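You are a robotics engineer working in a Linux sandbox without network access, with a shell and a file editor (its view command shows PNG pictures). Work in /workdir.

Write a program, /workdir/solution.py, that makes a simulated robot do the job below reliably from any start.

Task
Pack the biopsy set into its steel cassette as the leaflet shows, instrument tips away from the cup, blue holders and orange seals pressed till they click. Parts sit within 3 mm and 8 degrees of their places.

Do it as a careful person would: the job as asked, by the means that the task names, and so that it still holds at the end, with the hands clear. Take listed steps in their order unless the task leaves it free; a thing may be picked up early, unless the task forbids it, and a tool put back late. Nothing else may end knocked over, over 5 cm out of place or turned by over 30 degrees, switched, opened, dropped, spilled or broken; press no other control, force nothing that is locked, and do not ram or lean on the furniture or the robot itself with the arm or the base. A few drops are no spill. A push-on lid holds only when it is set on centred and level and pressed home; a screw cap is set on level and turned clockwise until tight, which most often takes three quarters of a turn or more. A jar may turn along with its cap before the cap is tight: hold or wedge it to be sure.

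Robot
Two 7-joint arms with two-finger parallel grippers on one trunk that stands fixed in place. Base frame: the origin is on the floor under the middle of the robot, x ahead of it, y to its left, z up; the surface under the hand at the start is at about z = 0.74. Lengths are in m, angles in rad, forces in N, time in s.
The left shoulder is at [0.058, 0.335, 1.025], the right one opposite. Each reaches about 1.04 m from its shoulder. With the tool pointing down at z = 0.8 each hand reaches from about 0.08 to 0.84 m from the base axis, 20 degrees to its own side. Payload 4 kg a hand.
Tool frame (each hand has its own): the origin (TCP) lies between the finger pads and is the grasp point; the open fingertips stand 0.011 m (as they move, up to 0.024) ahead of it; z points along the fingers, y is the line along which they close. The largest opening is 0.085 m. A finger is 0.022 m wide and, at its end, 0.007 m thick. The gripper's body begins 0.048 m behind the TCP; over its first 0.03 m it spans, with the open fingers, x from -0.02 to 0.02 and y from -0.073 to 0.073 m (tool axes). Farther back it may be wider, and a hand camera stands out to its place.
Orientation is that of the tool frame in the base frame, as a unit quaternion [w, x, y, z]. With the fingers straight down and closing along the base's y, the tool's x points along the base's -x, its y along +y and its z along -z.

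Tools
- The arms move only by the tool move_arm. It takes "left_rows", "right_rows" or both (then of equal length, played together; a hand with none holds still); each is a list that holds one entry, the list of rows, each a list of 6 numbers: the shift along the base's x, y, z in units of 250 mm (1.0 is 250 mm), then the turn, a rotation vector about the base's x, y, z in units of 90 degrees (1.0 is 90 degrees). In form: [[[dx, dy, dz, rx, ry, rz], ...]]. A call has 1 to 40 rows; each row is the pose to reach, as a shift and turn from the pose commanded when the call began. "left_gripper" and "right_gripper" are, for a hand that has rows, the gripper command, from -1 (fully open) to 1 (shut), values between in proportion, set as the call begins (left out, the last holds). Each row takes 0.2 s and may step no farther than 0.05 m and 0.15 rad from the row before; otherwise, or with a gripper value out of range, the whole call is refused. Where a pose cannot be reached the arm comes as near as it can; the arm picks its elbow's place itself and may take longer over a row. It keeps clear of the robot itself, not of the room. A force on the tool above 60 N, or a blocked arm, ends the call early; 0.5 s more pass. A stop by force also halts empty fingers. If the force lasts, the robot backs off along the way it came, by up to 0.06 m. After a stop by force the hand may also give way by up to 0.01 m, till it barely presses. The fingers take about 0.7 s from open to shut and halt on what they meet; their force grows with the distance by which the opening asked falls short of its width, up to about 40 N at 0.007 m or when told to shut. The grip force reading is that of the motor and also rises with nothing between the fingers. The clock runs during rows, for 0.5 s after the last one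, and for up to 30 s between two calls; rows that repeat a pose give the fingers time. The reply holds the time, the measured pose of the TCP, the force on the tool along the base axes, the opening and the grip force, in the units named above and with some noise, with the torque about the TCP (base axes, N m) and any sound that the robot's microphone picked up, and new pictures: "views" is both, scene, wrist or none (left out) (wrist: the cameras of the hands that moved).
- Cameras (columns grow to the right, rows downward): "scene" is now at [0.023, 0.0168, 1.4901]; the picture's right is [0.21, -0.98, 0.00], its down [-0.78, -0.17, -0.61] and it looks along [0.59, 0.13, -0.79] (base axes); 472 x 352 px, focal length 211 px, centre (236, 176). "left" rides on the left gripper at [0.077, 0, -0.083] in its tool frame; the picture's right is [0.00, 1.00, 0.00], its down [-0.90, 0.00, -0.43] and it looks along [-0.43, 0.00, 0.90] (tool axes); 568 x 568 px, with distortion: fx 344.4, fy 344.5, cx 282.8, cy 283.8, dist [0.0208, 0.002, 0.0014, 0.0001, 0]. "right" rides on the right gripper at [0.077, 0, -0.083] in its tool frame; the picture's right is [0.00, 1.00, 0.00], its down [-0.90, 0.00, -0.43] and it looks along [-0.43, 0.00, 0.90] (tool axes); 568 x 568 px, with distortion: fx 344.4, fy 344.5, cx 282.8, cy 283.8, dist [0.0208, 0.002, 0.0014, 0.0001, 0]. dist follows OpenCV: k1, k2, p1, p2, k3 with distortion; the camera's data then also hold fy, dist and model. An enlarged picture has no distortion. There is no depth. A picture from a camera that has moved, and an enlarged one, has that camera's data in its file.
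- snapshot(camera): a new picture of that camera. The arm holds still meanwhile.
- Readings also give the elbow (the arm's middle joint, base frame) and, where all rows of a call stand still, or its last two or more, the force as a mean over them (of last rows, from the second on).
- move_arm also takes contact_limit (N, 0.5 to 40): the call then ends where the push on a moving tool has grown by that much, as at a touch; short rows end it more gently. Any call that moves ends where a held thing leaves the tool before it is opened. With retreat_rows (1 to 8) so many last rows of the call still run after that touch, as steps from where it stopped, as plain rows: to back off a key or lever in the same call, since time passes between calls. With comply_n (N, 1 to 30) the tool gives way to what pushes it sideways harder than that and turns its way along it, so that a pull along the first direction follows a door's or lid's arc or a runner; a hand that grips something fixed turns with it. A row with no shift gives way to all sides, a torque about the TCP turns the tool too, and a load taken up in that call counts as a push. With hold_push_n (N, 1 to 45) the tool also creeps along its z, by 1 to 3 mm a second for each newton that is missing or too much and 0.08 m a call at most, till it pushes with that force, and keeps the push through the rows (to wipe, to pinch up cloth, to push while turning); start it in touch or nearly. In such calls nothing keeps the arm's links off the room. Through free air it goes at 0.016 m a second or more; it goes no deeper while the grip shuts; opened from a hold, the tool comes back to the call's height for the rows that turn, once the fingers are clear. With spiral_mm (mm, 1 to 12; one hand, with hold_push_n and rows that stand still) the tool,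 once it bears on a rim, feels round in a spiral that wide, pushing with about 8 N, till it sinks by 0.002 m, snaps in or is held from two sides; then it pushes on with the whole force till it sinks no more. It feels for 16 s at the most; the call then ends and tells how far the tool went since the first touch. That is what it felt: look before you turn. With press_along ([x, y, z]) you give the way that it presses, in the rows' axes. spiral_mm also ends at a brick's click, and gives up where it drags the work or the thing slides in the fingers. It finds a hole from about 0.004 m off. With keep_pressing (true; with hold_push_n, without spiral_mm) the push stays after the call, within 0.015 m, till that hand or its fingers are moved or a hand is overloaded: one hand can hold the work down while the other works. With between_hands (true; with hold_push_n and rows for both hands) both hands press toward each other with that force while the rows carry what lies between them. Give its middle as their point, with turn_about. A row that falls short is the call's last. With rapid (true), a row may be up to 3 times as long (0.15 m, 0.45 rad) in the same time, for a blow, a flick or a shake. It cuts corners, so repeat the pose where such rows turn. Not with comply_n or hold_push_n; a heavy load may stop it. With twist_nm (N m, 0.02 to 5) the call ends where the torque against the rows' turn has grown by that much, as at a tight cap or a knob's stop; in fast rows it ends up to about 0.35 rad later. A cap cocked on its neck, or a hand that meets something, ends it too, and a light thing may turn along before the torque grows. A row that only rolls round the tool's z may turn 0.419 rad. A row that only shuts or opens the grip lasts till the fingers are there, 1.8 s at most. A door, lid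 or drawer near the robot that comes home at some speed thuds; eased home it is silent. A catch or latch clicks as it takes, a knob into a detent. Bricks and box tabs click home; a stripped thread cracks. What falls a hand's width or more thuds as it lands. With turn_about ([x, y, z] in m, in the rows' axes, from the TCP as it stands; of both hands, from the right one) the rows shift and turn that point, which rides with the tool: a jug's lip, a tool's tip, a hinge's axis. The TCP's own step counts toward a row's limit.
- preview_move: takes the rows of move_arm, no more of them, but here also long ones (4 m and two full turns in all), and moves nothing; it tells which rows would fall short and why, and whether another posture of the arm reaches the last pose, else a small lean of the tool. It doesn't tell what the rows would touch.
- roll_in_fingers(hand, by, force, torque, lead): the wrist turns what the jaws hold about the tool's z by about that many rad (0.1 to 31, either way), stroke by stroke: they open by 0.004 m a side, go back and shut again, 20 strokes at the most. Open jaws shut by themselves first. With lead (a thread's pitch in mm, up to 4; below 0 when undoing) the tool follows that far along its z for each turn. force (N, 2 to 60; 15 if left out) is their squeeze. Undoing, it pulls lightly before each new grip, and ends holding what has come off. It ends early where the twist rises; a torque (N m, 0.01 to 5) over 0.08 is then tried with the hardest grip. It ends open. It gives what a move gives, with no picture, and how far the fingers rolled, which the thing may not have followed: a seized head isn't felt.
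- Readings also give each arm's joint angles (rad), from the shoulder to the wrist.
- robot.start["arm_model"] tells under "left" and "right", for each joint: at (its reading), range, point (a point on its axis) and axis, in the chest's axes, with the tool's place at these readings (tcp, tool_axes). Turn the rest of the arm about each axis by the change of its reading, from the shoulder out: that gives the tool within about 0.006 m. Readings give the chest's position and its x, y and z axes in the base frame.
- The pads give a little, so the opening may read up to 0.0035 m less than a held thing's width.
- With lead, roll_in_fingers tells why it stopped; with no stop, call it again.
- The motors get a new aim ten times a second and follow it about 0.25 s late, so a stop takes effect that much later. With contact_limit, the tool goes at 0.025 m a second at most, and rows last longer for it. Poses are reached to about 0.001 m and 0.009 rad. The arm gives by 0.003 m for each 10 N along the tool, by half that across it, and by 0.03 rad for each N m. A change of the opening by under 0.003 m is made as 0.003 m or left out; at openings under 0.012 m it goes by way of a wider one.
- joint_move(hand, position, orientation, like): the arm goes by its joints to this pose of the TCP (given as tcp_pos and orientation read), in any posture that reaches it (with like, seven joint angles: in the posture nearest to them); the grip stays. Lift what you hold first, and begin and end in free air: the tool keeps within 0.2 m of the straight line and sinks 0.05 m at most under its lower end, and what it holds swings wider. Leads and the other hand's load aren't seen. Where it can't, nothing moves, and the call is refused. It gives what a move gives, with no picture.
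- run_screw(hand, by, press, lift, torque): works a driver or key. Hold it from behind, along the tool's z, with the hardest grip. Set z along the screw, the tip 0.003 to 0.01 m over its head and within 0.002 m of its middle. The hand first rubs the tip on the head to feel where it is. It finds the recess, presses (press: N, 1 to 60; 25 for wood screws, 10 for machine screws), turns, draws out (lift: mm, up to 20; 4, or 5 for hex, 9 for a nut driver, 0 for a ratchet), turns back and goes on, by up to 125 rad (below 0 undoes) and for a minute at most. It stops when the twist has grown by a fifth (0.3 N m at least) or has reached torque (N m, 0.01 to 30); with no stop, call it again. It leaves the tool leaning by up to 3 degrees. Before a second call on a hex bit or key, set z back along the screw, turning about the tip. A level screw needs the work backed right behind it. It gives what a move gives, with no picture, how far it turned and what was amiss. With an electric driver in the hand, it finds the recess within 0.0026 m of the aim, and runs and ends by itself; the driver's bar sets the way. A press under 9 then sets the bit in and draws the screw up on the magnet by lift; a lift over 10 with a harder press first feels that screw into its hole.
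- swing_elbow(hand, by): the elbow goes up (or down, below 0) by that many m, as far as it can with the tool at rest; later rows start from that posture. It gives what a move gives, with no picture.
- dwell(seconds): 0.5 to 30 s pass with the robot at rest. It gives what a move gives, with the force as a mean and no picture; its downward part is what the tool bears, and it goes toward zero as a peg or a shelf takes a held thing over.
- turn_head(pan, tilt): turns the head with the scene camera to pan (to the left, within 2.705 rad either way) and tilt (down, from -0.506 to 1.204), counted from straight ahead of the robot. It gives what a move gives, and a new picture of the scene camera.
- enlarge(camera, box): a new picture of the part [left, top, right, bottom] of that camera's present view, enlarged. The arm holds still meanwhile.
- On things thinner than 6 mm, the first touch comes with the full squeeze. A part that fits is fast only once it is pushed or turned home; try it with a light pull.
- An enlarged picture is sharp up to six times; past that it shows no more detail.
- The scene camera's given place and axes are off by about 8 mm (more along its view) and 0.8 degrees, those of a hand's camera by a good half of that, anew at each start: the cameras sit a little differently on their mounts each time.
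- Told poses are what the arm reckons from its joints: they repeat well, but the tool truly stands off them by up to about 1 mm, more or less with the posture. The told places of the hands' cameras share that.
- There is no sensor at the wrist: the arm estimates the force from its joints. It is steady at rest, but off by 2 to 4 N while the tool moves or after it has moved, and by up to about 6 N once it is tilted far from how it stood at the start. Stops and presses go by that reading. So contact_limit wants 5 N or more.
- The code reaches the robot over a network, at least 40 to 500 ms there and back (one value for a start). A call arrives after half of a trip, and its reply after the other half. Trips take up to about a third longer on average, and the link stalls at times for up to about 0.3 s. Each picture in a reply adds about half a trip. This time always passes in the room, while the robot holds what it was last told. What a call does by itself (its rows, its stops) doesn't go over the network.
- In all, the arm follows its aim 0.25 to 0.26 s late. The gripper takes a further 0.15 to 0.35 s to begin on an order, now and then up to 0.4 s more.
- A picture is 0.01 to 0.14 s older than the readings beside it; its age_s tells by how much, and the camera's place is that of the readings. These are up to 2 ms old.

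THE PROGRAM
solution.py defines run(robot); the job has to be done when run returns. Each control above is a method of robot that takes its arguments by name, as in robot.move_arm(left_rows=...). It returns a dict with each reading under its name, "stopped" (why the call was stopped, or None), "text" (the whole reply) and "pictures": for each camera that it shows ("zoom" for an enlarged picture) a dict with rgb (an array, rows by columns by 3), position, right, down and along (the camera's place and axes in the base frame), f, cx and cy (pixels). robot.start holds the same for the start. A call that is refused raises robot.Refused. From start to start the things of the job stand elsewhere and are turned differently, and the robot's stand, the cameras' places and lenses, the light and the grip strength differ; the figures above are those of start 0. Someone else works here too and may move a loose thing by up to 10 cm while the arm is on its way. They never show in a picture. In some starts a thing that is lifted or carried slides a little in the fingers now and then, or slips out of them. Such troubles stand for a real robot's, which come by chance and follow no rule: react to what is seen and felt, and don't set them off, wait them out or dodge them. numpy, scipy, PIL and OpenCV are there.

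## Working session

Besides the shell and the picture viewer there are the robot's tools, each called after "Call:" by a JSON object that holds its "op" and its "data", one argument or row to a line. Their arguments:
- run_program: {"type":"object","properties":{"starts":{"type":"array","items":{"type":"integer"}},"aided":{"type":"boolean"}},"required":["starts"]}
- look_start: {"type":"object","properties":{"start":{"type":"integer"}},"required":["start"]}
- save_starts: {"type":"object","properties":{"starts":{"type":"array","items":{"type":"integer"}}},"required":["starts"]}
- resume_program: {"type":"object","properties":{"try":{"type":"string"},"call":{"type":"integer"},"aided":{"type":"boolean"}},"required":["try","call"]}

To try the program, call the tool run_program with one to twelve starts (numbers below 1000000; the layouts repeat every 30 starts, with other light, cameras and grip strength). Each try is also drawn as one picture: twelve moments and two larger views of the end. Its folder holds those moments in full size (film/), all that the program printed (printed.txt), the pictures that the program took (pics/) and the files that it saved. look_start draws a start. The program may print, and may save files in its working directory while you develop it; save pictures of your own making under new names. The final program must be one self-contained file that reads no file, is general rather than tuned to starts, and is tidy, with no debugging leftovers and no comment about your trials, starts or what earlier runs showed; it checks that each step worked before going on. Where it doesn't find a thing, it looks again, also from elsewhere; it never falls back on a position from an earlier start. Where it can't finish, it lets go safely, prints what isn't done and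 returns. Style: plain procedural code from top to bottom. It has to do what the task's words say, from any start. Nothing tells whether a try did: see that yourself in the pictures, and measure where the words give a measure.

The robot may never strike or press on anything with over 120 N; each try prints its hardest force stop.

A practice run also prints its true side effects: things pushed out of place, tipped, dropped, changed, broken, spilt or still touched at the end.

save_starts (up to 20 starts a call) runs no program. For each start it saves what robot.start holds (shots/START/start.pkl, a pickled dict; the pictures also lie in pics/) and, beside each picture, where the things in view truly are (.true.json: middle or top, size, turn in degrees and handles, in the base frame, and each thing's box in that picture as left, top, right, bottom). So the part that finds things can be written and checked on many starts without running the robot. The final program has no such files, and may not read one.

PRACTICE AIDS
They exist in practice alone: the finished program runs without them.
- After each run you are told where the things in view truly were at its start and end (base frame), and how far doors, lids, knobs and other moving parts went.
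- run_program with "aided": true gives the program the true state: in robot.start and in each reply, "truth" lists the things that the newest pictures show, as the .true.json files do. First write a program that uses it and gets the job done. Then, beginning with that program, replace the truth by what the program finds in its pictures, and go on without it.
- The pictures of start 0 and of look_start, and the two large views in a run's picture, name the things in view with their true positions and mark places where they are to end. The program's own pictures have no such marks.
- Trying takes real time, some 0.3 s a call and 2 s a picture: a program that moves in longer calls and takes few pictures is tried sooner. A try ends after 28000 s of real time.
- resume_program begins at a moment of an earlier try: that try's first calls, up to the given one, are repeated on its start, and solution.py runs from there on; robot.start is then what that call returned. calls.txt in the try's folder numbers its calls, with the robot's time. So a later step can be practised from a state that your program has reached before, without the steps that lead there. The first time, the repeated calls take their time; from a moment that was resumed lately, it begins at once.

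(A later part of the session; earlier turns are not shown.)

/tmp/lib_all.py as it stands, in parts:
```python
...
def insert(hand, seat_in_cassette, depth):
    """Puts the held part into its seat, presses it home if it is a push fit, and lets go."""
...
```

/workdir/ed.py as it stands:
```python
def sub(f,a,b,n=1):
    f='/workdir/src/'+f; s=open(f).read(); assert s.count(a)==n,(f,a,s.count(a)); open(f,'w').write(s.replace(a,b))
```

```bash
cd /workdir && cat src/h_hand.py src/i_pack.py src/z_run.py; cat emp.py; cat build.sh; cat sm.py
```

```text
# ---------------------------------------------------------------- handling parts

def line_up(hand, target):
    """Goes to a pose and trims the aim until the readings agree with it."""
    aim = target
    for _ in range(4):
        if not move(hand, aim, rest=2):
            raise Trouble("stopped while lining up")
        miss, tilt = (target - tool_pose(hand))[:3, 3], rotvec(target @ inverse(tool_pose(hand)))
        if length(miss[:2]) < 0.35 * MM and abs(miss[2]) < 1.2 * MM and length(tilt) < 0.006:
            return
        aim = placed_at(spin(0.6 * tilt) @ aim, aim[:3, 3] + 0.6 * miss)


def advance(hand, point, way=-Z):
    """Feels its way along a direction to the level of a point. Returns how far short of it the tool stays."""
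    def short():
        return (point - tool_pose(hand)[:3, 3]) @ way

    move(hand, shift(*way * short()) @ state["aim"][hand], step=3 * MM, rest=1, contact_limit=6)
    return short()


def back_off(hand, distance, way=-Z):
    move(hand, shift(*-way * distance) @ tool_pose(hand), step=0.012)
    if distance > 0.02:
        state["aim"][hand] = tool_pose(hand)


def last_look(hand, name, pose, slack, axes=np.eye(4)):
    """Fits a part once more, as the hand that is about to take it sees it."""
    view = photo(hand, middle_of(name, pose), max(0.6 * SHAPES[name]["size"], 0.035))
    seen, quality = refine([view], name, pose, slack, axes=axes, screens=screens())
    match = colour_match(view, name, seen)
    note("last look", name, "%.2f %.2f" % (quality, match), brief(placed_at(seen @ inverse(pose), middle_of(name, seen) - middle_of(name, pose))), versus(name, seen))  #D
    if quality < 0.3 or match < 0.1:
        raise Trouble("it is no longer there")
    return seen


def close_on(hand, name, pose, number, way):
    """Brings the open fingers round a part, shuts them and notes how it lies in them."""
    chosen = GRIPS[KIND[name]][number]
    tool = pose @ chosen["pose"]
    line_up(hand, shift(*-way * 0.022) @ tool)
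    short = advance(hand, tool[:3, 3], way)
    if short < 2.5 * MM:
        if short > 0.8 * MM:
            back_off(hand, 0.5 * MM, way)
        before = tool_pose(hand)
        move(hand, width=0)
        if -5 * MM < opening(hand) - chosen["width"] < 1.5 * MM:
            off = inverse(before) @ tool
            in_hand = shift(off[0, 3], 0, off[2, 3]) @ spin(Y * rotvec(off)[1]) @ inverse(chosen["pose"])
            state["held"][hand] = {"name": name, "pose": in_hand, "grip": number, "width": chosen["width"], "tries": 0}
            return
        move(hand, width=chosen["width"] + OPEN_TO_TAKE)
    back_off(hand, 0.045, way)
    raise Trouble("the fingers missed it")


def pick(hand, part, pose, number):
    """Picks a resting part up; pose is the part's as the grip was planned for it."""
    name, chosen = part["name"], GRIPS[KIND[part["name"]]][number]
    park(other(hand))
    state["doubts"].append((hand, number))
    travel(hand, shift(z=0.045) @ pose @ chosen["pose"], width=chosen["width"] + OPEN_TO_TAKE)
    seen = last_look(hand, name, part["pose"], (1.5, 1.5, 0.3, 0.3, 0.3, 1.5))
    close_on(hand, name, seen @ inverse(part["pose"]) @ pose, number, -Z)
    state["doubts"].pop()
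    forget(part)
    move(hand, shift(z=0.03) @ state["aim"][hand], step=0.01)


def sight_held(hand):
    """Measures how a part lies in the fingers now."""
    held = state["held"][hand]
    name = held["name"]
    view = photo(hand, middle_of(name, held_pose(hand)), max(0.6 * SHAPES[name]["size"], 0.028))
    pose, quality = refine([view], name, view["tool"] @ held["pose"], (1, 0.5, 2, 0.7, 3, 0.7), axes=view["tool"])
    note("in hand", name, "%.2f" % quality, brief(inverse(view["tool"]) @ pose @ inverse(held["pose"])), versus(name, pose))  #D
    if quality > 0.25:
        held["pose"] = inverse(view["tool"]) @ pose


def let_go(hand, way=-Z):
    held = state["held"].pop(hand, {"width": opening(hand)})
    move(hand, width=held["width"] + OPEN_TO_LEAVE)
    if state["reply"][hand + "_grasp_force"] > 10:
        move(hand, width=opening(hand) + OPEN_TO_LEAVE)
    back_off(hand, 0.045, way)


def hand_over(giver, pose, number, taken_as):
    """Holds a part out in a pose and takes it with the other hand."""
    taker, name = other(giver), state["held"][giver]["name"]
    chosen = GRIPS[KIND[name]][number]
    park(taker)
    travel(giver, pose @ inverse(state["held"][giver]["pose"]))
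    sight_held(giver)
    tool = held_pose(giver) @ inverse(pose) @ taken_as @ chosen["pose"]
    way = tool[:3, 2]
    travel(taker, shift(*-way * 0.05) @ tool, width=chosen["width"] + OPEN_TO_TAKE)
    seen = last_look(taker, name, tool @ inverse(chosen["pose"]), (1.2, 1.2, 1.2, 0.7, 0.7, 0.7))
    close_on(taker, name, seen, number, way)
    let_go(giver, tool_pose(giver)[:3, 2])
    park(giver)


def set_down(hand, pose):
    """Sets the held part on a free place."""
    name = state["held"][hand]["name"]
    travel(hand, shift(z=0.02) @ pose @ inverse(state["held"][hand]["pose"]))
    sight_held(hand)
    tool = pose @ inverse(state["held"][hand]["pose"])
    line_up(hand, shift(z=0.015) @ tool)
    advance(hand, tool[:3, 3] - 2 * MM * Z)
    back_off(hand, 0.3 * MM)
    state["loose"].append({"name": name, "pose": held_pose(hand), "quality": 0.9})
    let_go(hand)


# ---------------------------------------------------------------- packing

def press(hand, level, unloaded, most):
    """Pushes down, harder step by step, until a click, a level or a force (N) is reached.

    The loaded arm gives way outward, so the aim goes inward as it goes deeper.
    """
    spot, aim, heard = tool_pose(hand)[:3, 3], state["aim"][hand], state["clicks"]
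    inward, lag = unit((shoulder(hand) - spot) * [1, 1, 0]), min(spot[2] - aim[2, 3], 3 * MM)
    for _ in range(10):
        load = force(hand) - unloaded
        if state["clicks"] > heard or load[2] > most or tool_pose(hand)[2, 3] < level:
            break
        aim = shift(*(0.4 * (spot - tool_pose(hand)[:3, 3]) + 0.1 * MM * load)[:2], -4 * MM) @ aim
        deeper = (tool_pose(hand) - aim)[2, 3] - lag - 1.5 * MM
        if not move(hand, shift(*0.32 * deeper * inward) @ aim, step=2.2 * MM, rest=1):
            break


def press_on_top(hand, name, goal, orientation, hardest):
    """Presses a part with the lower edge of the shut fingertips; tells by click or height whether it is home."""
    top = apply(goal, np.array([12.5 * MM * (name == "block"), 0, SHAPES[name]["corners"][:, 2].max()]))
    tool = placed_at(orientation, top) @ shift(11 * MM * np.clip(10 * orientation[2, 0], -1, 1), 0, -fingertip(0))
    travel(hand, shift(z=0.025) @ tool, width=0)
    line_up(hand, shift(z=0.014) @ tool)
    unloaded, heard = force(hand), state["clicks"]

    def is_home(allowance):
        return state["clicks"] > heard if name in CLICKING else -2.5 * MM < (tool_pose(hand) - tool)[2, 3] < allowance

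    advance(hand, tool[:3, 3] - 4 * MM * Z)
    if state["clicks"] == heard:
        press(hand, tool[2, 3] - 3 * MM, unloaded, 22)
    load, lag = (force(hand) - unloaded)[2], (state["aim"][hand] - tool_pose(hand))[:3, 3]
    note("on top %.1f" % ((tool_pose(hand) - tool)[2, 3] / MM), "load %.0f" % load)  #D
    if load > 18 and not is_home(0.7 * MM):
        move(hand, shift(*lag * (hardest / load - 1)) @ state["aim"][hand], step=4 * MM, rest=3)
    home = is_home(2 * MM)
    note("PRESSED ON TOP", name, "%.1f" % ((tool_pose(hand) - tool)[2, 3] / MM), home)  #D
    back_off(hand, 0.04)
    return home


def feel_for_seat(hand, tool, depth, allowance):
    """Lowers the held part onto its seat, each time a little farther aside, till it sinks to within an allowance."""
    line_up(hand, shift(z=depth + 3 * MM) @ tool)
    above, heard = state["aim"][hand], state["clicks"]
    for hop in range(22):
        aside = shift(*turn(Z, 137.5 * hop)[:3, 1] * 0.42 * MM * np.sqrt(max(hop - 1, 0)))
        lift = [aside @ above] * 3 * (hop > 0)
        move(hand, *lift, shift(z=-max(depth + 4 * MM, 11 * MM)) @ aside @ above, step=3 * MM, rest=1)
        miss, tilt = (aside @ tool - tool_pose(hand))[:3, 3], rotvec(tool @ inverse(tool_pose(hand)))
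        note("    hop", hop, np.round((tool_pose(hand) - tool)[:3, 3] / MM, 1).tolist(), np.round(np.degrees(-tilt), 1).tolist())  #D
        if state["clicks"] > heard or -miss[2] < allowance:
            note("HOPS", hop)  #D
            return
        above = placed_at(spin(0.5 * tilt * Z) @ above, above[:3, 3] + 0.6 * miss * [1, 1, 0])
    back_off(hand, depth + 0.02)
    raise Trouble("it does not go in")


def insert(hand, seat_in_cassette, depth):
    """Puts the held part into its seat, presses it home if it is a push fit, and lets go."""
    held = state["held"][hand]
    name, heard = held["name"], state["clicks"]
    held["tries"] += 1
    travel(hand, shift(z=depth + 0.012) @ state["cassette"] @ seat_in_cassette @ inverse(held["pose"]))
    sight_held(hand)
    sight_cassette(photo(hand, (state["cassette"] @ seat_in_cassette)[:3, 3], 0.1))
    tool, unloaded = state["cassette"] @ seat_in_cassette @ inverse(held["pose"]), force(hand)
    feel_for_seat(hand, tool, depth, depth - 1.4 * MM if name in PUSH_FITS else depth / 2)
    if name in PUSH_FITS and state["clicks"] == heard:
        press(hand, tool[2, 3] - (4 * MM if name in CLICKING else 0), unloaded, 26)
    note("INSERTED", name, "%.1f" % ((tool_pose(hand) - tool)[2, 3] / MM), "clicks", state["clicks"] - heard)  #D
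    back_off(hand, 0.5 * MM)
    let_go(hand)


def in_place(part, goal, aside=2.2, above=2.2, tilt=5):
    """Whether a part was seen at its goal, within so many mm and degrees."""
    off = (middle_of(part["name"], part["pose"]) - middle_of(part["name"], goal)) / MM
    return (part["quality"] > FAIR_FIT and length(off[:2]) < aside and off[2] < above
            and angle_between(part["pose"][:3, 2], goal[:3, 2]) < tilt)


def view_cassette(hand, spot, half):
    """Two pictures of a spot in the cassette, with their cameras placed by the holes in its floor."""
    views, seen_as = look_twice(hand, state["cassette"], spot, (half, half)), []
    for view in views:
        sight_cassette(view)
        seen_as.append(state["cassette"])
    views[0]["camera"] = seen_as[1] @ inverse(seen_as[0]) @ views[0]["camera"]
    return views


def fit_seated(views, name, goal):
    covers = screens() + [thing for thing in packed_things() if thing[0] != name]
    fits = [refine(views, name, shift(z=rise) @ goal, [3] * 6, screens=covers) for rise in (0, 4 * MM, 8 * MM)]
    pose, quality = max(fits, key=lambda fit: fit[1] - 0.02 * (fit[0] - goal)[2, 3] / MM)
    note("CHECK", name, "%.2f" % quality, brief(placed_at(pose @ inverse(goal), middle_of(name, pose) - middle_of(name, goal))), versus(name, pose))  #D
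    return {"name": name, "pose": pose, "quality": quality}


def make_sure(hand, name, seat_in_cassette):
    """Looks at a part that was put in without a click, and presses it from above if it is a push fit."""
    orientation = tool_pose(hand)
    views = view_cassette(hand, middle_of(name, state["cassette"] @ seat_in_cassette), max(0.07, 0.6 * SHAPES[name]["size"]))
    goal = state["cassette"] @ seat_in_cassette
    part = fit_seated(views, name, goal)
    if name not in PUSH_FITS:
        home = in_place(part, goal)
    else:
        home = in_place(part, goal, aside=4, above=11, tilt=14) and any(
            press_on_top(hand, name, goal, orientation, hardest) for hardest in (48, 52, 56))
    if not home:
        state["loose"].append({**part, "quality": 1})
        raise Trouble("it is not in its place")


def pack(name, seat_in_cassette, depth):
    """Does one step of the leaflet; after a mishap it finds the part again and starts afresh."""
    state["doubts"], mishap = [], "it was only moved about"
    for _ in range(12):
        try:
            holder = next(iter(state["held"]), None)
            part = None if holder else locate(name)
            goal = state["cassette"] @ seat_in_cassette
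            if part and name not in CLICKING and in_place(part, goal):
                forget(part)
                return
            stops = plan(name, None if holder and state["held"][holder]["tries"] > 1 else goal, part, holder)
            for i, (action, hand, number, pose) in enumerate(stops):
                if action == "take" and i == 0:
                    pick(hand, part, pose, number)
                elif action == "meeting":
                    hand_over(hand, pose, *stops[i + 1][2:])
                elif action == "place":
                    set_down(hand, pose)
                    break
                elif action == "seat":
                    heard = state["clicks"]
                    insert(hand, seat_in_cassette @ inverse(goal) @ pose, depth * MM)
                    if name not in CLICKING or state["clicks"] <= heard:
                        make_sure(hand, name, seat_in_cassette)
                    return
        except (Trouble, state["robot"].Refused) as trouble:
            mishap = trouble
            note("TROUBLE", name, trouble)  #D
            state["troubles"] = state.get("troubles", 0) + 1  #D
            if state["troubles"] > 9: break  #D
    raise Trouble("%s: %s" % (name, mishap))


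def review_packed():
    """Before the lid goes on: a part that lay loosely in its seat and is no longer there is to be packed anew."""
    centre = state["cassette"][:3, 3]
    views = view_cassette(nearer_hand(centre), centre, 0.13)
    for name, goal in packed_things():
        if name not in PUSH_FITS:
            part = fit_seated(views, name, goal)
            if not in_place(part, goal, above=2.5):
                state["packed"] = [thing for thing in state["packed"] if thing[0] != name]
                state["loose"].append({**part, "quality": 1})


# ---------------------------------------------------------------- the job

def get_ready():
    """Calibrates both hand cameras on the cassette and takes stock of the table."""
    state["aim"] = {hand: tool_pose(hand) for hand in HANDS}
    state["mount"] = {hand: inverse(tool_pose(hand)) @ told_camera(state["lens"][hand]) for hand in HANDS}
    state["skew"] = {hand: np.eye(4) for hand in HANDS}
    state["balance"] = {hand: np.ones(3, np.float32) for hand in HANDS}
    state["cassette"] = find_cassette("left")
    views = []
    for hand in HANDS:
        state["board"] = state["cassette"] @ shift(-0.08, 0, -FLOOR_HEIGHT)
        state["leaflet"] = state["board"] @ shift(0.185) @ np.diag([1, 1.3, 1, 1])
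        park(other(hand))
        calibrate(hand)
        state["board"] = state["cassette"] @ shift(-0.08, 0, -FLOOR_HEIGHT)
        views += look_round(hand)
    state["board"] = refine(views, "board", state["board"], (2, 2, 0.3, 0.01, 0.01, 1), screens=screens())[0]
    note("board", brief(state["board"]))  #D
    find_leaflet(views)
    remember([part for view in views for name in KIND for part in detect(view, name)])
    note("stock", "; ".join("%s %.2f %s" % (p["name"], p["quality"], np.round(middle_of(p["name"], p["pose"]) / MM).astype(int).tolist()) for p in state["loose"]))  #D


def stand_down(hand):
    """Sets down what a hand still holds and takes the hand out of the way."""
    if hand in state["held"]:
        try:
            stops = plan(state["held"][hand]["name"], None, holder=hand)
            if len(stops) > 1:
                raise Trouble("no free place in reach")
            set_down(hand, stops[0][3])
        except Trouble:
            advance(hand, tool_pose(hand)[:3, 3] * [1, 1, 0] + TABLE_HEIGHT * Z)
            let_go(hand)
    park(hand)


def run(robot):
    state.update(robot=robot, reply=robot.start, lens=robot.start["pictures"], clicks=0,
                 held={}, loose=[], packed=[], refuted=[], doubts=[])
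    try:
        get_ready()
        reviews = 0
        while steps_left():
            if steps_left()[0][0] == "lid" and reviews < 1:
                note("STEP review")  #D
                review_packed()
                reviews += 1
            name, seat_in_cassette, depth = steps_left()[0]
            note("STEP", name)  #D
            pack(name, seat_in_cassette, depth)
            state["packed"].append((name, seat_in_cassette))
    except (Trouble, robot.Refused) as trouble:
        print("Stopped,", trouble)
    for hand in HANDS:
        try:
            stand_down(hand)
        except (Trouble, robot.Refused) as trouble:
            print("The", hand, "hand is not parked:", trouble)
    print("Not done: " + ", ".join(step[0] for step in steps_left()) if steps_left() else "The set is packed and sealed.")
from dev import *
import re,os
# quality that empty seats give, in the views of the make_sure checks
Q={}
def note(*a): pass
for d in sorted(glob.glob('runs/020*')):
    R=d[5:]; ph=[]
    for l in open(d+'/log.txt'):
        m=re.search(r'photo (\d+)',l)
        if m: ph.append(int(m.group(1)))
        if 'CHECK' in l and ('white bush' in l or 'purple' in l or 'vial' in l):
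            views=[lv(R,n) for n in ph[-2:]]; state.update(views[1]['state'])
            for name,place,_ in steps_left()[1:]:
                goal=state['cassette']@place
                if in_sight(views[0],core(name,goal),[]).mean()<0.5: continue
                q=max(fit_loose(views,name,shift(z=r)@goal)['quality'] for r in (0,7*MM))
                Q.setdefault(name,[]).append((q,fit_seated(views,name,goal)['quality']))
for k,v in Q.items(): print(k,len(v),np.max(v,axis=0),'thr %.2f'%(0.62*USUAL_FIT[KIND[k]]))
#!/bin/bash
cd /workdir
if [ "$1" = "-f" ]; then cat src/[a-s]_*.py src/z_run.py | grep -v '#D$' > solution.py
else cat src/[a-s]_*.py src/${1:-z_run.py} > solution.py; fi
python3 -m py_compile solution.py && wc -l solution.py
import sys,re,glob
import numpy as np
for R in sys.argv[1:]:
  for d in sorted(glob.glob('runs/%s*'%R)):
    print('==',d, open(d+'/printed.txt').read().strip()[:200]); tops=[]; shorts=[]; step=''
    for l in open(d+'/log.txt'):
        l=re.sub(r' +',' ',l.strip()).replace(', ',','); t,cpu,*r=l.split(' ',2); r=r[0] if r else ''
        r=re.sub(r' yaw [-0-9.]+','',r).replace('TRUE est-true','T')
        v=[np.array(eval(x)) for x in re.findall(r'\[[-0-9.,]+\]',r)]
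        show=False
        if r.startswith('STEP'): step=r[5:]
        if r.startswith(('TROUBLE','LOST','short of')): show=True
        if r.startswith('in hand'): show=np.linalg.norm(v[0])>2.6 or np.linalg.norm(v[1])>3.5 or (len(v)>2 and np.linalg.norm(v[2])>3) or float(re.search(r' (\d\.\d\d) ',r).group(1))<0.42
        if r.startswith('last look'): show=np.linalg.norm(v[0])>2.2 or (len(v)>2 and np.linalg.norm(v[2])>2.6) or float(re.search(r' (\d\.\d\d) ',r).group(1))<0.45
        if r.startswith('CHECK'): show=np.linalg.norm(v[0][:2])>1.8 or (v[0][2]>1.8 and 'bush' not in r) or float(re.search(r' (\d\.\d\d) ',r).group(1))<0.45
        if r.startswith('examine'): show=max(map(float,re.findall(r'(\d\.\d\d)/',r)))<0.5
        if r.startswith('plan'): show='place' in r or 'askew' in r or (float(re.search(r' (\d+\.\d\d) ',r).group(1))>3 and 'meeting' not in r) or float(re.search(r' (\d+\.\d\d) ',r).group(1))>8; r=re.sub(r' \[.*?\]','',r)
        if 'first touch' in r: shorts.append(step.split()[-1]+str((np.array(eval(re.search(r'touch: (\[.*?\])',r).group(1)))*1000).round(1).tolist()).replace(' ',''))
        if re.search('thud|pop|crack|passed its limit|left the|out of reach|slipped',r): show=True; r=re.sub(r'err .* w ','w ',r)[:330]
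        if r.startswith('on top'): top=r.split()[2]
        if r.startswith('PRESSED'): tops.append('%s %s>%s%s'%(step.split()[0],top,r.split()[-2],'' if r.endswith('True') else ' FAIL'))
        if show: print(t,r[:230])
    print('  tops:','; '.join(tops)); print('  spirals:',' '.join(shorts),' cpu',cpu)
```

```bash
cd /workdir && sed -i "s/^def note(\*a): pass/import dev; dev.note=lambda *a: None/; s/,'thr %.2f'%(0.62\*USUAL_FIT\[KIND\[k\]\]))/)/; s/runs\/020\*/runs\/022*/" emp.py && time python3 emp.py; python3 - <<'E'
import sys; sys.path.insert(0,'.')
from ed import sub
sub('h_hand.py','if quality < 0.3 or match < 0.1:','if quality < 0.25 or match < 0.1:')
E
./build.sh; nproc; df -h /workdir | tail -1
```

```text
green tamper 11 [0.09 0.25]
yellow obturator 11 [0.09 0.21]
lid 22 [0.14 0.26]
black bush 11 [0.13 0.25]
pink bush 11 [0.12 0.24]
vial 11 [0.14 0.34]
seal 23 [0.13 0.35]
cup 11 [0.36 0.35]
1632 solution.py
2
/dev/vda        252G  8.3G   73G  11% /
real	0m15.165s
user	0m15.248s
sys	0m0.096s
```

Call:
{"op": "run_program", "data": {
  "starts": [11,63,40,42,43,44,45,46,47,48,49,41],
  "aided": true
}}

```text
start 11: the program ran to its end; ended at 1807 s after 1181 calls; force stops 0; side effects: none; picture: runs/023_start11/film.png
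truly, at the start (base frame, m): ball probe middle [0.518, 0.204, 0.765], turned 180.0 degrees; blunt obturator middle [0.518, 0.272, 0.765], turned 180.0 degrees; tissue tamper middle [0.518, 0.17, 0.765], turned 180.0 degrees; depth gauge middle [0.517, 0.239, 0.765], turned -180.0 degrees; white guide bush middle [0.699, -0.296, 0.754], turned -116.0 degrees; black guide bush middle [0.655, -0.307, 0.746], turned -13.0 degrees; pink guide bush middle [0.705, -0.171, 0.762], turned -41.0 degrees; small steel cup middle [0.581, -0.271, 0.762], turned -2.0 degrees; steam indicator vial middle [0.48, -0.323, 0.756], turned 107.0 degrees; cassette lid middle [0.502, 0.0, 0.766], turned -90.0 degrees; notched silicone bar middle [0.576, 0.394, 0.746], turned 118.0 degrees; notched silicone bar middle [0.393, 0.131, 0.746], turned -2.0 degrees; silicone guide block middle [0.695, -0.255, 0.755], turned -90.0 degrees; tamper seal middle [0.663, -0.33, 0.748], turned 91.0 degrees; tamper seal middle [0.792, -0.224, 0.748], turned -4.0 degrees; biopsy set board middle [0.585, 0.0, 0.755], turned -90.0 degrees
truly, at the end (base frame, m): ball probe middle [0.621, 0.042, 0.769], turned -90.0 degrees; blunt obturator middle [0.652, 0.044, 0.769], turned -90.0 degrees; tissue tamper middle [0.682, 0.045, 0.769], turned -90.0 degrees; depth gauge middle [0.711, 0.046, 0.769], turned -90.0 degrees; white guide bush middle [0.622, -0.091, 0.777], turned -103.0 degrees; black guide bush middle [0.647, -0.087, 0.776], turned 1.0 degrees; pink guide bush middle [0.671, -0.083, 0.775], turned -7.0 degrees; small steel cup middle [0.582, -0.271, 0.762], turned -2.0 degrees; steam indicator vial middle [0.48, -0.323, 0.756], turned 107.0 degrees; cassette lid middle [0.503, 0.0,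 0.766], turned -90.0 degrees; notched silicone bar middle [0.666, 0.079, 0.764], turned 90.0 degrees; notched silicone bar middle [0.666, -0.005, 0.764], turned 90.0 degrees; silicone guide block middle [0.647, -0.087, 0.764], turned -81.0 degrees; tamper seal middle [0.792, -0.224, 0.748], turned -4.0 degrees
Stopped, pink bush: it is not in its place
Not done: pink bush, vial, cup, lid, seal, seal

start 63: the program ran to its end; ended at 478 s after 222 calls; force stops 0; side effects: none; picture: runs/023_start63/film.png
truly, at the start (base frame, m): ball probe middle [0.518, 0.204, 0.765], turned 180.0 degrees; blunt obturator middle [0.518, 0.272, 0.765], turned 180.0 degrees; tissue tamper middle [0.518, 0.17, 0.765], turned 180.0 degrees; depth gauge middle [0.517, 0.239, 0.765], turned -180.0 degrees; white guide bush middle [0.655, -0.22, 0.762], turned -35.0 degrees; black guide bush middle [0.69, -0.297, 0.754], turned 59.0 degrees; pink guide bush middle [0.404, -0.171, 0.754], turned -131.0 degrees; small steel cup middle [0.723, -0.177, 0.762], turned 75.0 degrees; steam indicator vial middle [0.4, -0.026, 0.756], turned -43.0 degrees; cassette lid middle [0.502, 0.0, 0.766], turned -90.0 degrees; notched silicone bar middle [0.389, 0.154, 0.746], turned -8.0 degrees; notched silicone bar middle [0.657, 0.301, 0.753], turned 90.0 degrees; silicone guide block middle [0.695, -0.255, 0.755], turned -90.0 degrees; tamper seal middle [0.545, -0.33, 0.748], turned 43.0 degrees; tamper seal middle [0.565, -0.379, 0.748], turned 127.0 degrees; biopsy set board middle [0.585, 0.0, 0.755], turned -90.0 degrees
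truly, at the end (base frame, m): ball probe middle [0.518, 0.205, 0.765], turned 180.0 degrees; blunt obturator middle [0.518, 0.274, 0.765], turned -180.0 degrees; tissue tamper middle [0.518, 0.17, 0.765], turned -180.0 degrees; depth gauge middle [0.517, 0.239, 0.765], turned -180.0 degrees; pink guide bush middle [0.404, -0.171, 0.754], turned -131.0 degrees; small steel cup middle [0.723, -0.177, 0.762], turned 75.0 degrees; steam indicator vial middle [0.4, -0.026, 0.756], turned -43.0 degrees; cassette lid middle [0.502, 0.0, 0.766], turned -90.0 degrees; notched silicone bar middle [0.634, 0.396, 0.746], turned 90.0 degrees; notched silicone bar middle [0.657, 0.301, 0.753], turned 90.0 degrees; silicone guide block middle [0.641, -0.086, 0.76], turned -90.0 degrees; tamper seal middle [0.545, -0.33, 0.748], turned 43.0 degrees; tamper seal middle [0.565, -0.379, 0.748], turned 127.0 degrees
Stopped, bar: it is no longer there
Not done: bar, bar, purple gauge, green tamper, yellow obturator, red probe, white bush, black bush, pink bush, vial, cup, lid, seal, seal

start 40: the program ran to its end; ended at 1033 s after 494 calls; force stops 0; side effects: none; picture: runs/023_start40/film.png
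truly, at the start (base frame, m): ball probe middle [0.568, 0.154, 0.765], turned 180.0 degrees; blunt obturator middle [0.568, 0.222, 0.765], turned 180.0 degrees; tissue tamper middle [0.568, 0.12, 0.765], turned 180.0 degrees; depth gauge middle [0.567, 0.189, 0.765], turned -180.0 degrees; white guide bush middle [0.67, -0.357, 0.746], turned 172.0 degrees; black guide bush middle [0.739, -0.349, 0.754], turned 119.0 degrees; pink guide bush middle [0.449, -0.098, 0.754], turned -158.0 degrees; small steel cup middle [0.554, -0.385, 0.754], turned -64.0 degrees; steam indicator vial middle [0.5, -0.375, 0.756], turned -141.0 degrees; cassette lid middle [0.552, -0.05, 0.766], turned -90.0 degrees; notched silicone bar middle [0.794, 0.212, 0.754], turned -54.0 degrees; notched silicone bar middle [0.632, 0.283, 0.746], turned 104.0 degrees; silicone guide block middle [0.722, -0.273, 0.755], turned -36.0 degrees; tamper seal middle [0.785, -0.23, 0.756], turned 170.0 degrees; tamper seal middle [0.432, -0.209, 0.748], turned 27.0 degrees; biopsy set board middle [0.635, -0.05, 0.755], turned -90.0 degrees
truly, at the end (base frame, m): ball probe middle [0.671, -0.006, 0.769], turned -90.0 degrees; blunt obturator middle [0.701, -0.006, 0.769], turned -90.0 degrees; tissue tamper middle [0.73, -0.006, 0.769], turned -90.0 degrees; depth gauge middle [0.76, -0.006, 0.769], turned -90.0 degrees; small steel cup middle [0.554, -0.385, 0.754], turned -64.0 degrees; steam indicator vial middle [0.5, -0.375, 0.756], turned -141.0 degrees; cassette lid middle [0.552, -0.05, 0.766], turned -90.0 degrees; notched silicone bar middle [0.715, -0.055, 0.764], turned 90.0 degrees; notched silicone bar middle [0.715, 0.029, 0.764], turned 90.0 degrees; silicone guide block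 middle [0.691, -0.135, 0.76], turned -90.0 degrees; tamper seal middle [0.432, -0.209, 0.748], turned 27.0 degrees
Stopped, white bush: it is no longer there
Not done: white bush, black bush, pink bush, vial, cup, lid, seal, seal

start 42: the program ran to its end; ended at 1193 s after 655 calls; force stops 0; side effects: none; picture: runs/023_start42/film.png
truly, at the start (base frame, m): ball probe middle [0.517, 0.104, 0.765], turned 180.0 degrees; blunt obturator middle [0.517, 0.172, 0.765], turned -180.0 degrees; tissue tamper middle [0.517, 0.07, 0.765], turned -180.0 degrees; depth gauge middle [0.517, 0.139, 0.765], turned 180.0 degrees; white guide bush middle [0.638, -0.324, 0.762], turned 105.0 degrees; black guide bush middle [0.619, -0.383, 0.762], turned 6.0 degrees; pink guide bush middle [0.398, -0.115, 0.754], turned 41.0 degrees; small steel cup middle [0.696, -0.406, 0.758], turned 116.0 degrees; steam indicator vial middle [0.48, -0.385, 0.764], turned -125.0 degrees; cassette lid middle [0.502, -0.1, 0.766], turned -90.0 degrees; notched silicone bar middle [0.449, 0.254, 0.746], turned 62.0 degrees; notched silicone bar middle [0.704, 0.208, 0.752], turned 90.0 degrees; silicone guide block middle [0.695, -0.355, 0.755], turned -90.0 degrees; tamper seal middle [0.805, -0.392, 0.748], turned -107.0 degrees; tamper seal middle [0.5, -0.43, 0.748], turned -158.0 degrees; biopsy set board middle [0.585, -0.1, 0.755], turned -90.0 degrees
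truly, at the end (base frame, m): ball probe middle [0.622, -0.058, 0.769], turned -90.0 degrees; blunt obturator middle [0.651, -0.055, 0.769], turned -90.0 degrees; tissue tamper middle [0.681, -0.058, 0.769], turned -90.0 degrees; depth gauge middle [0.711, -0.057, 0.769], turned -90.0 degrees; white guide bush middle [0.617, -0.187, 0.771], turned 112.0 degrees; black guide bush middle [0.642, -0.187, 0.771], turned 38.0 degrees; pink guide bush middle [0.666, -0.187, 0.771], turned -54.0 degrees; small steel cup middle [0.708, -0.175, 0.766], turned 150.0 degrees; steam indicator vial middle [0.646, -0.15, 0.768], turned -48.0 degrees; cassette lid middle [0.666, -0.1, 0.798], turned -90.0 degrees; notched silicone bar middle [0.666, -0.107, 0.764], turned 90.0 degrees; notched silicone bar middle [0.666, -0.023, 0.764], turned 90.0 degrees; silicone guide block middle [0.642, -0.187, 0.76], turned -90.0 degrees; tamper seal middle [0.666, -0.231, 0.8], turned -66.0 degrees
The set is packed and sealed.

start 43: the program ran to its end; ended at 1183 s after 738 calls; force stops 0; side effects: none; picture: runs/023_start43/film.png
truly, at the start (base frame, m): ball probe middle [0.568, 0.154, 0.765], turned 180.0 degrees; blunt obturator middle [0.568, 0.222, 0.765], turned 180.0 degrees; tissue tamper middle [0.568, 0.12, 0.765], turned 180.0 degrees; depth gauge middle [0.567, 0.189, 0.765], turned -180.0 degrees; white guide bush middle [0.66, -0.275, 0.762], turned -90.0 degrees; black guide bush middle [0.66, -0.315, 0.762], turned -90.0 degrees; pink guide bush middle [0.503, -0.384, 0.754], turned -177.0 degrees; small steel cup middle [0.467, -0.337, 0.762], turned -90.0 degrees; steam indicator vial middle [0.542, -0.384, 0.756], turned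 -107.0 degrees; cassette lid middle [0.552, -0.05, 0.766], turned -90.0 degrees; notched silicone bar middle [0.714, 0.288, 0.746], turned 88.0 degrees; notched silicone bar middle [0.737, 0.163, 0.754], turned -95.0 degrees; silicone guide block middle [0.724, -0.329, 0.755], turned -128.0 degrees; tamper seal middle [0.432, 0.003, 0.748], turned 140.0 degrees; tamper seal middle [0.622, -0.33, 0.756], turned -115.0 degrees; biopsy set board middle [0.635, -0.05, 0.755], turned -90.0 degrees
truly, at the end (base frame, m): ball probe middle [0.671, -0.006, 0.769], turned -90.0 degrees; blunt obturator middle [0.701, -0.006, 0.769], turned -90.0 degrees; tissue tamper middle [0.732, -0.006, 0.769], turned -90.0 degrees; depth gauge middle [0.761, -0.006, 0.769], turned -90.0 degrees; white guide bush middle [0.667, -0.135, 0.771], turned -91.0 degrees; black guide bush middle [0.693, -0.135, 0.771], turned -73.0 degrees; pink guide bush middle [0.718, -0.135, 0.771], turned 128.0 degrees; small steel cup middle [0.759, -0.123, 0.766], turned -150.0 degrees; steam indicator vial middle [0.697, -0.099, 0.768], turned -152.0 degrees; cassette lid middle [0.717, -0.05, 0.798], turned -90.0 degrees; notched silicone bar middle [0.716, 0.029, 0.764], turned -90.0 degrees; notched silicone bar middle [0.716, -0.055, 0.764], turned 90.0 degrees; silicone guide block middle [0.692, -0.135, 0.76], turned -90.0 degrees; tamper seal middle [0.716, 0.081, 0.8], turned -158.0 degrees; tamper seal middle [0.716, -0.179, 0.8], turned -98.0 degrees
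The set is packed and sealed.

start 44: the program ran to its end; ended at 1136 s after 679 calls; force stops 0; side effects: none; picture: runs/023_start44/film.png
truly, at the start (base frame, m): ball probe middle [0.468, 0.254, 0.765], turned 180.0 degrees; blunt obturator middle [0.468, 0.322, 0.765], turned 180.0 degrees; tissue tamper middle [0.468, 0.22, 0.765], turned 180.0 degrees; depth gauge middle [0.467, 0.289, 0.765], turned -180.0 degrees; white guide bush middle [0.579, -0.184, 0.762], turned -122.0 degrees; black guide bush middle [0.56, -0.215, 0.762], turned -90.0 degrees; pink guide bush middle [0.625, -0.299, 0.754], turned -141.0 degrees; small steel cup middle [0.678, -0.301, 0.754], turned -44.0 degrees; steam indicator vial middle [0.561, -0.333, 0.756], turned 92.0 degrees; cassette lid middle [0.452, 0.05, 0.766], turned -90.0 degrees; notched silicone bar middle [0.607, 0.386, 0.75], turned 69.0 degrees; notched silicone bar middle [0.625, 0.25, 0.759], turned -90.0 degrees; silicone guide block middle [0.645, -0.205, 0.755], turned -90.0 degrees; tamper seal middle [0.333, -0.046, 0.748], turned 42.0 degrees; tamper seal middle [0.505, -0.21, 0.756], turned 160.0 degrees; instrument cassette middle [0.615, 0.05, 0.775], turned -90.0 degrees
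truly, at the end (base frame, m): ball probe middle [0.571, 0.093, 0.769], turned -90.0 degrees; blunt obturator middle [0.6, 0.094, 0.769], turned -90.0 degrees; tissue tamper middle [0.631, 0.094, 0.769], turned -90.0 degrees; depth gauge middle [0.661, 0.094, 0.769], turned -90.0 degrees; white guide bush middle [0.567, -0.036, 0.771], turned -141.0 degrees; black guide bush middle [0.592, -0.036, 0.771], turned -97.0 degrees; pink guide bush middle [0.617, -0.036, 0.771], turned -140.0 degrees; small steel cup middle [0.658, -0.023, 0.766], turned -14.0 degrees; steam indicator vial middle [0.596, 0.0, 0.768], turned -163.0 degrees; cassette lid middle [0.616, 0.05, 0.798], turned -90.0 degrees; notched silicone bar middle [0.616, 0.044, 0.764], turned 90.0 degrees; notched silicone bar middle [0.616, 0.128, 0.764], turned -90.0 degrees; silicone guide block middle [0.592, -0.036, 0.76], turned -90.0 degrees; tamper seal middle [0.616, 0.18, 0.8], turned -23.0 degrees; tamper seal middle [0.616, -0.08, 0.8], turned 172.0 degrees
The set is packed and sealed.

start 45: the program ran to its end; ended at 1350 s after 863 calls; force stops 0; side effects: none; picture: runs/023_start45/film.png
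truly, at the start (base frame, m): ball probe middle [0.518, 0.204, 0.765], turned 180.0 degrees; blunt obturator middle [0.518, 0.272, 0.765], turned 180.0 degrees; tissue tamper middle [0.518, 0.17, 0.765], turned 180.0 degrees; depth gauge middle [0.517, 0.239, 0.765], turned -180.0 degrees; white guide bush middle [0.713, -0.339, 0.754], turned -69.0 degrees; black guide bush middle [0.674, -0.244, 0.762], turned -149.0 degrees; pink guide bush middle [0.781, -0.212, 0.746], turned -93.0 degrees; small steel cup middle [0.583, -0.383, 0.754], turned -42.0 degrees; steam indicator vial middle [0.485, -0.331, 0.756], turned 98.0 degrees; cassette lid middle [0.502, 0.0, 0.766], turned -90.0 degrees; notched silicone bar middle [0.707, 0.291, 0.754], turned 79.0 degrees; notched silicone bar middle [0.639, 0.408, 0.746], turned -119.0 degrees; silicone guide block middle [0.723, -0.274, 0.755], turned -17.0 degrees; tamper seal middle [0.427, -0.337, 0.748], turned -145.0 degrees; tamper seal middle [0.631, -0.167, 0.756], turned 58.0 degrees; biopsy set board middle [0.585, 0.0, 0.755], turned -90.0 degrees
truly, at the end (base frame, m): ball probe middle [0.619, 0.043, 0.769], turned -89.0 degrees; blunt obturator middle [0.65, 0.043, 0.769], turned -89.0 degrees; tissue tamper middle [0.679, 0.043, 0.769], turned -89.0 degrees; depth gauge middle [0.71, 0.044, 0.769], turned -89.0 degrees; white guide bush middle [0.616, -0.087, 0.771], turned -67.0 degrees; black guide bush middle [0.641, -0.086, 0.771], turned -142.0 degrees; pink guide bush middle [0.667, -0.086, 0.771], turned 39.0 degrees; small steel cup middle [0.708, -0.074, 0.766], turned -71.0 degrees; steam indicator vial middle [0.646, -0.05, 0.768], turned 41.0 degrees; cassette lid middle [0.665,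 0.001, 0.798], turned -89.0 degrees; notched silicone bar middle [0.664, 0.078, 0.764], turned 90.0 degrees; notched silicone bar middle [0.665, -0.006, 0.764], turned 91.0 degrees; silicone guide block middle [0.642, -0.086, 0.76], turned -89.0 degrees; tamper seal middle [0.666, -0.13, 0.8], turned 64.0 degrees
The set is packed and sealed.

start 46: the program ran to its end; ended at 1059 s after 660 calls; force stops 0; side effects: none; picture: runs/023_start46/film.png
truly, at the start (base frame, m): ball probe middle [0.518, 0.254, 0.765], turned 180.0 degrees; blunt obturator middle [0.518, 0.322, 0.765], turned 180.0 degrees; tissue tamper middle [0.518, 0.22, 0.765], turned 180.0 degrees; depth gauge middle [0.517, 0.289, 0.765], turned -180.0 degrees; white guide bush middle [0.61, -0.175, 0.762], turned -90.0 degrees; black guide bush middle [0.61, -0.215, 0.762], turned -90.0 degrees; pink guide bush middle [0.396, -0.224, 0.754], turned -109.0 degrees; small steel cup middle [0.527, -0.309, 0.754], turned -82.0 degrees; steam indicator vial middle [0.599, -0.277, 0.756], turned 13.0 degrees; cassette lid middle [0.502, 0.05, 0.766], turned -90.0 degrees; notched silicone bar middle [0.736, 0.332, 0.754], turned 85.0 degrees; notched silicone bar middle [0.608, 0.415, 0.746], turned 74.0 degrees; silicone guide block middle [0.695, -0.205, 0.755], turned -90.0 degrees; tamper seal middle [0.803, -0.201, 0.748], turned -63.0 degrees; tamper seal middle [0.802, -0.298, 0.748], turned -28.0 degrees; biopsy set board middle [0.585, 0.05, 0.755], turned -90.0 degrees
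truly, at the end (base frame, m): ball probe middle [0.621, 0.094, 0.769], turned -90.0 degrees; blunt obturator middle [0.65, 0.094, 0.769], turned -90.0 degrees; tissue tamper middle [0.681, 0.094, 0.769], turned -90.0 degrees; depth gauge middle [0.71, 0.094, 0.769], turned -90.0 degrees; white guide bush middle [0.617, -0.035, 0.771], turned -113.0 degrees; black guide bush middle [0.642, -0.035, 0.771], turned -97.0 degrees; pink guide bush middle [0.667, -0.035, 0.771], turned -66.0 degrees; small steel cup middle [0.709, -0.023, 0.766], turned -6.0 degrees; steam indicator vial middle [0.645, 0.001, 0.768], turned 43.0 degrees; cassette lid middle [0.667, 0.051, 0.798], turned -90.0 degrees; notched silicone bar middle [0.666, 0.129, 0.764], turned -90.0 degrees; notched silicone bar middle [0.666, 0.045, 0.764], turned 90.0 degrees; silicone guide block middle [0.642, -0.035, 0.76], turned -90.0 degrees; tamper seal middle [0.666, -0.079, 0.8], turned -27.0 degrees
The set is packed and sealed.

start 47: the program ran to its end; ended at 1112 s after 656 calls; force stops 0; side effects: none; picture: runs/023_start47/film.png
truly, at the start (base frame, m): ball probe middle [0.468, 0.204, 0.765], turned 180.0 degrees; blunt obturator middle [0.468, 0.272, 0.765], turned 180.0 degrees; tissue tamper middle [0.468, 0.17, 0.765], turned 180.0 degrees; depth gauge middle [0.467, 0.239, 0.765], turned -180.0 degrees; white guide bush middle [0.584, -0.229, 0.762], turned 77.0 degrees; black guide bush middle [0.56, -0.265, 0.762], turned -90.0 degrees; pink guide bush middle [0.642, -0.169, 0.762], turned -61.0 degrees; small steel cup middle [0.522, -0.378, 0.754], turned -37.0 degrees; steam indicator vial middle [0.348, -0.206, 0.756], turned -151.0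 degrees; cassette lid middle [0.452, 0.0, 0.766], turned -90.0 degrees; notched silicone bar middle [0.658, 0.273, 0.754], turned -152.0 degrees; notched silicone bar middle [0.625, 0.2, 0.759], turned -90.0 degrees; silicone guide block middle [0.665, -0.285, 0.755], turned 6.0 degrees; tamper seal middle [0.392, -0.335, 0.748], turned -72.0 degrees; tamper seal middle [0.714, -0.304, 0.748], turned 49.0 degrees; biopsy set board middle [0.535, 0.0, 0.755], turned -90.0 degrees
truly, at the end (base frame, m): ball probe middle [0.571, 0.044, 0.769], turned -90.0 degrees; blunt obturator middle [0.601, 0.045, 0.769], turned -90.0 degrees; tissue tamper middle [0.631, 0.044, 0.769], turned -90.0 degrees; depth gauge middle [0.661, 0.044, 0.769], turned -90.0 degrees; white guide bush middle [0.567, -0.085, 0.771], turned 67.0 degrees; black guide bush middle [0.591, -0.085, 0.771], turned -98.0 degrees; pink guide bush middle [0.617, -0.086, 0.771], turned -53.0 degrees; small steel cup middle [0.658, -0.073, 0.766], turned -82.0 degrees; steam indicator vial middle [0.596, -0.05, 0.768], turned -137.0 degrees; cassette lid middle [0.617, 0.001, 0.798], turned -90.0 degrees; notched silicone bar middle [0.616, 0.079, 0.764], turned 90.0 degrees; notched silicone bar middle [0.616, -0.005, 0.764], turned -90.0 degrees; silicone guide block middle [0.592, -0.085, 0.76], turned 90.0 degrees; tamper seal middle [0.616, -0.129, 0.8], turned 119.0 degrees
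The set is packed and sealed.

start 48: the program ran to its end; ended at 1222 s after 771 calls; force stops 1, the hardest at 60 N; side effects: none; picture: runs/023_start48/film.png
truly, at the start (base frame, m): ball probe middle [0.618, 0.254, 0.765], turned 180.0 degrees; blunt obturator middle [0.618, 0.322, 0.765], turned 180.0 degrees; tissue tamper middle [0.618, 0.22, 0.765], turned 180.0 degrees; depth gauge middle [0.617, 0.289, 0.765], turned -180.0 degrees; white guide bush middle [0.749, -0.173, 0.762], turned 79.0 degrees; black guide bush middle [0.715, -0.249, 0.754], turned -70.0 degrees; pink guide bush middle [0.499, -0.223, 0.746], turned -103.0 degrees; small steel cup middle [0.503, -0.163, 0.759], turned 72.0 degrees; steam indicator vial middle [0.59, -0.193, 0.764], turned -145.0 degrees; cassette lid middle [0.602, 0.05, 0.766], turned -90.0 degrees; notched silicone bar middle [0.79, 0.367, 0.751], turned 90.0 degrees; notched silicone bar middle [0.651, 0.447, 0.746], turned 163.0 degrees; silicone guide block middle [0.782, -0.216, 0.755], turned 2.0 degrees; tamper seal middle [0.786, -0.308, 0.748], turned -119.0 degrees; tamper seal middle [0.498, 0.066, 0.748], turned 84.0 degrees; biopsy set board middle [0.685, 0.05, 0.755], turned -90.0 degrees
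truly, at the end (base frame, m): ball probe middle [0.721, 0.096, 0.769], turned -90.0 degrees; blunt obturator middle [0.752, 0.095, 0.769], turned -90.0 degrees; tissue tamper middle [0.781, 0.095, 0.769], turned -90.0 degrees; depth gauge middle [0.811, 0.095, 0.769], turned -90.0 degrees; white guide bush middle [0.718, -0.035, 0.771], turned 67.0 degrees; black guide bush middle [0.742, -0.035, 0.771], turned -117.0 degrees; pink guide bush middle [0.767, -0.035, 0.771], turned 9.0 degrees; small steel cup middle [0.808, -0.023, 0.766], turned -43.0 degrees; steam indicator vial middle [0.747, 0.001, 0.768], turned -130.0 degrees; cassette lid middle [0.766, 0.051, 0.798], turned -90.0 degrees; notched silicone bar middle [0.766, 0.045, 0.764], turned 90.0 degrees; notched silicone bar middle [0.766, 0.129, 0.764], turned 90.0 degrees; silicone guide block middle [0.742, -0.035, 0.76], turned 90.0 degrees; tamper seal middle [0.766, -0.079, 0.8], turned -72.0 degrees; tamper seal middle [0.766, 0.181, 0.8], turned 64.0 degrees
The set is packed and sealed.

start 49: the program ran to its end; ended at 2476 s after 934 calls; force stops 0; side effects: none; picture: runs/023_start49/film.png
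truly, at the start (base frame, m): ball probe middle [0.518, 0.204, 0.765], turned 180.0 degrees; blunt obturator middle [0.518, 0.272, 0.765], turned 180.0 degrees; tissue tamper middle [0.518, 0.17, 0.765], turned 180.0 degrees; depth gauge middle [0.517, 0.239, 0.765], turned -180.0 degrees; white guide bush middle [0.61, -0.225, 0.762], turned -90.0 degrees; black guide bush middle [0.61, -0.265, 0.762], turned -90.0 degrees; pink guide bush middle [0.755, -0.391, 0.754], turned 130.0 degrees; small steel cup middle [0.735, -0.341, 0.754], turned -18.0 degrees; steam indicator vial middle [0.386, 0.084, 0.756], turned 76.0 degrees; cassette lid middle [0.502, 0.0, 0.766], turned -90.0 degrees; notched silicone bar middle [0.765, 0.263, 0.753], turned 0.0 degrees; notched silicone bar middle [0.547, 0.362, 0.746], turned 58.0 degrees; silicone guide block middle [0.678, -0.227, 0.755], turned 126.0 degrees; tamper seal middle [0.423, -0.321, 0.748], turned -82.0 degrees; tamper seal middle [0.645, -0.334, 0.748], turned 141.0 degrees; biopsy set board middle [0.585, 0.0, 0.755], turned -90.0 degrees
truly, at the end (base frame, m): ball probe middle [0.518, 0.204, 0.765], turned 180.0 degrees; blunt obturator middle [0.518, 0.272, 0.765], turned -180.0 degrees; tissue tamper middle [0.518, 0.17, 0.765], turned -180.0 degrees; depth gauge middle [0.518, 0.239, 0.765], turned -180.0 degrees; white guide bush middle [0.61, -0.225, 0.762], turned -90.0 degrees; black guide bush middle [0.61, -0.265, 0.762], turned -90.0 degrees; small steel cup middle [0.735, -0.341, 0.754], turned -18.0 degrees; steam indicator vial middle [0.386, 0.084, 0.756], turned 76.0 degrees; cassette lid middle [0.502, 0.0, 0.766], turned -90.0 degrees; notched silicone bar middle [0.765, 0.263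, 0.753], turned 0.0 degrees; notched silicone bar middle [0.665, 0.078, 0.764], turned 90.0 degrees; silicone guide block middle [0.641, -0.086, 0.76], turned 90.0 degrees; tamper seal middle [0.423, -0.321, 0.748], turned -82.0 degrees; tamper seal middle [0.645, -0.334, 0.748], turned 141.0 degrees
Stopped, bar: it is nowhere to be seen
Not done: bar, purple gauge, green tamper, yellow obturator, red probe, white bush, black bush, pink bush, vial, cup, lid, seal, seal

start 41: the program ran to its end; ended at 1250 s after 686 calls; force stops 0; side effects: none; picture: runs/023_start41/film.png
truly, at the start (base frame, m): ball probe middle [0.518, 0.204, 0.765], turned 180.0 degrees; blunt obturator middle [0.518, 0.272, 0.765], turned 180.0 degrees; tissue tamper middle [0.518, 0.17, 0.765], turned 180.0 degrees; depth gauge middle [0.517, 0.239, 0.765], turned -180.0 degrees; white guide bush middle [0.699, -0.296, 0.754], turned -116.0 degrees; black guide bush middle [0.655, -0.307, 0.746], turned -13.0 degrees; pink guide bush middle [0.705, -0.171, 0.762], turned -41.0 degrees; small steel cup middle [0.581, -0.271, 0.762], turned -2.0 degrees; steam indicator vial middle [0.48, -0.323, 0.756], turned 107.0 degrees; cassette lid middle [0.502, 0.0, 0.766], turned -90.0 degrees; notched silicone bar middle [0.576, 0.394, 0.746], turned 118.0 degrees; notched silicone bar middle [0.393, 0.131, 0.746], turned -2.0 degrees; silicone guide block middle [0.695, -0.255, 0.755], turned -90.0 degrees; tamper seal middle [0.663, -0.33, 0.748], turned 91.0 degrees; tamper seal middle [0.792, -0.224, 0.748], turned -4.0 degrees; biopsy set board middle [0.585, 0.0, 0.755], turned -90.0 degrees
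truly, at the end (base frame, m): ball probe middle [0.618, 0.045, 0.772], turned -93.0 degrees; blunt obturator middle [0.649, 0.043, 0.772], turned -93.0 degrees; tissue tamper middle [0.678, 0.042, 0.772], turned -93.0 degrees; depth gauge middle [0.707, 0.041, 0.771], turned -93.0 degrees; white guide bush middle [0.607, -0.085, 0.778], turned -115.0 degrees; black guide bush middle [0.644, -0.066, 0.765], turned -87.0 degrees; pink guide bush middle [0.705, -0.171, 0.762], turned -41.0 degrees; small steel cup middle [0.581, -0.271, 0.762], turned -2.0 degrees; steam indicator vial middle [0.48, -0.323, 0.756], turned 107.0 degrees; cassette lid middle [0.502, 0.0, 0.766], turned -90.0 degrees; notched silicone bar middle [0.665, 0.076, 0.765], turned 87.0 degrees; notched silicone bar middle [0.66, -0.008, 0.768], turned 87.0 degrees; silicone guide block middle [0.632, -0.086, 0.766], turned -93.0 degrees
Stopped, black bush: no grip reaches it
Not done: black bush, pink bush, vial, cup, lid, seal, seal
```

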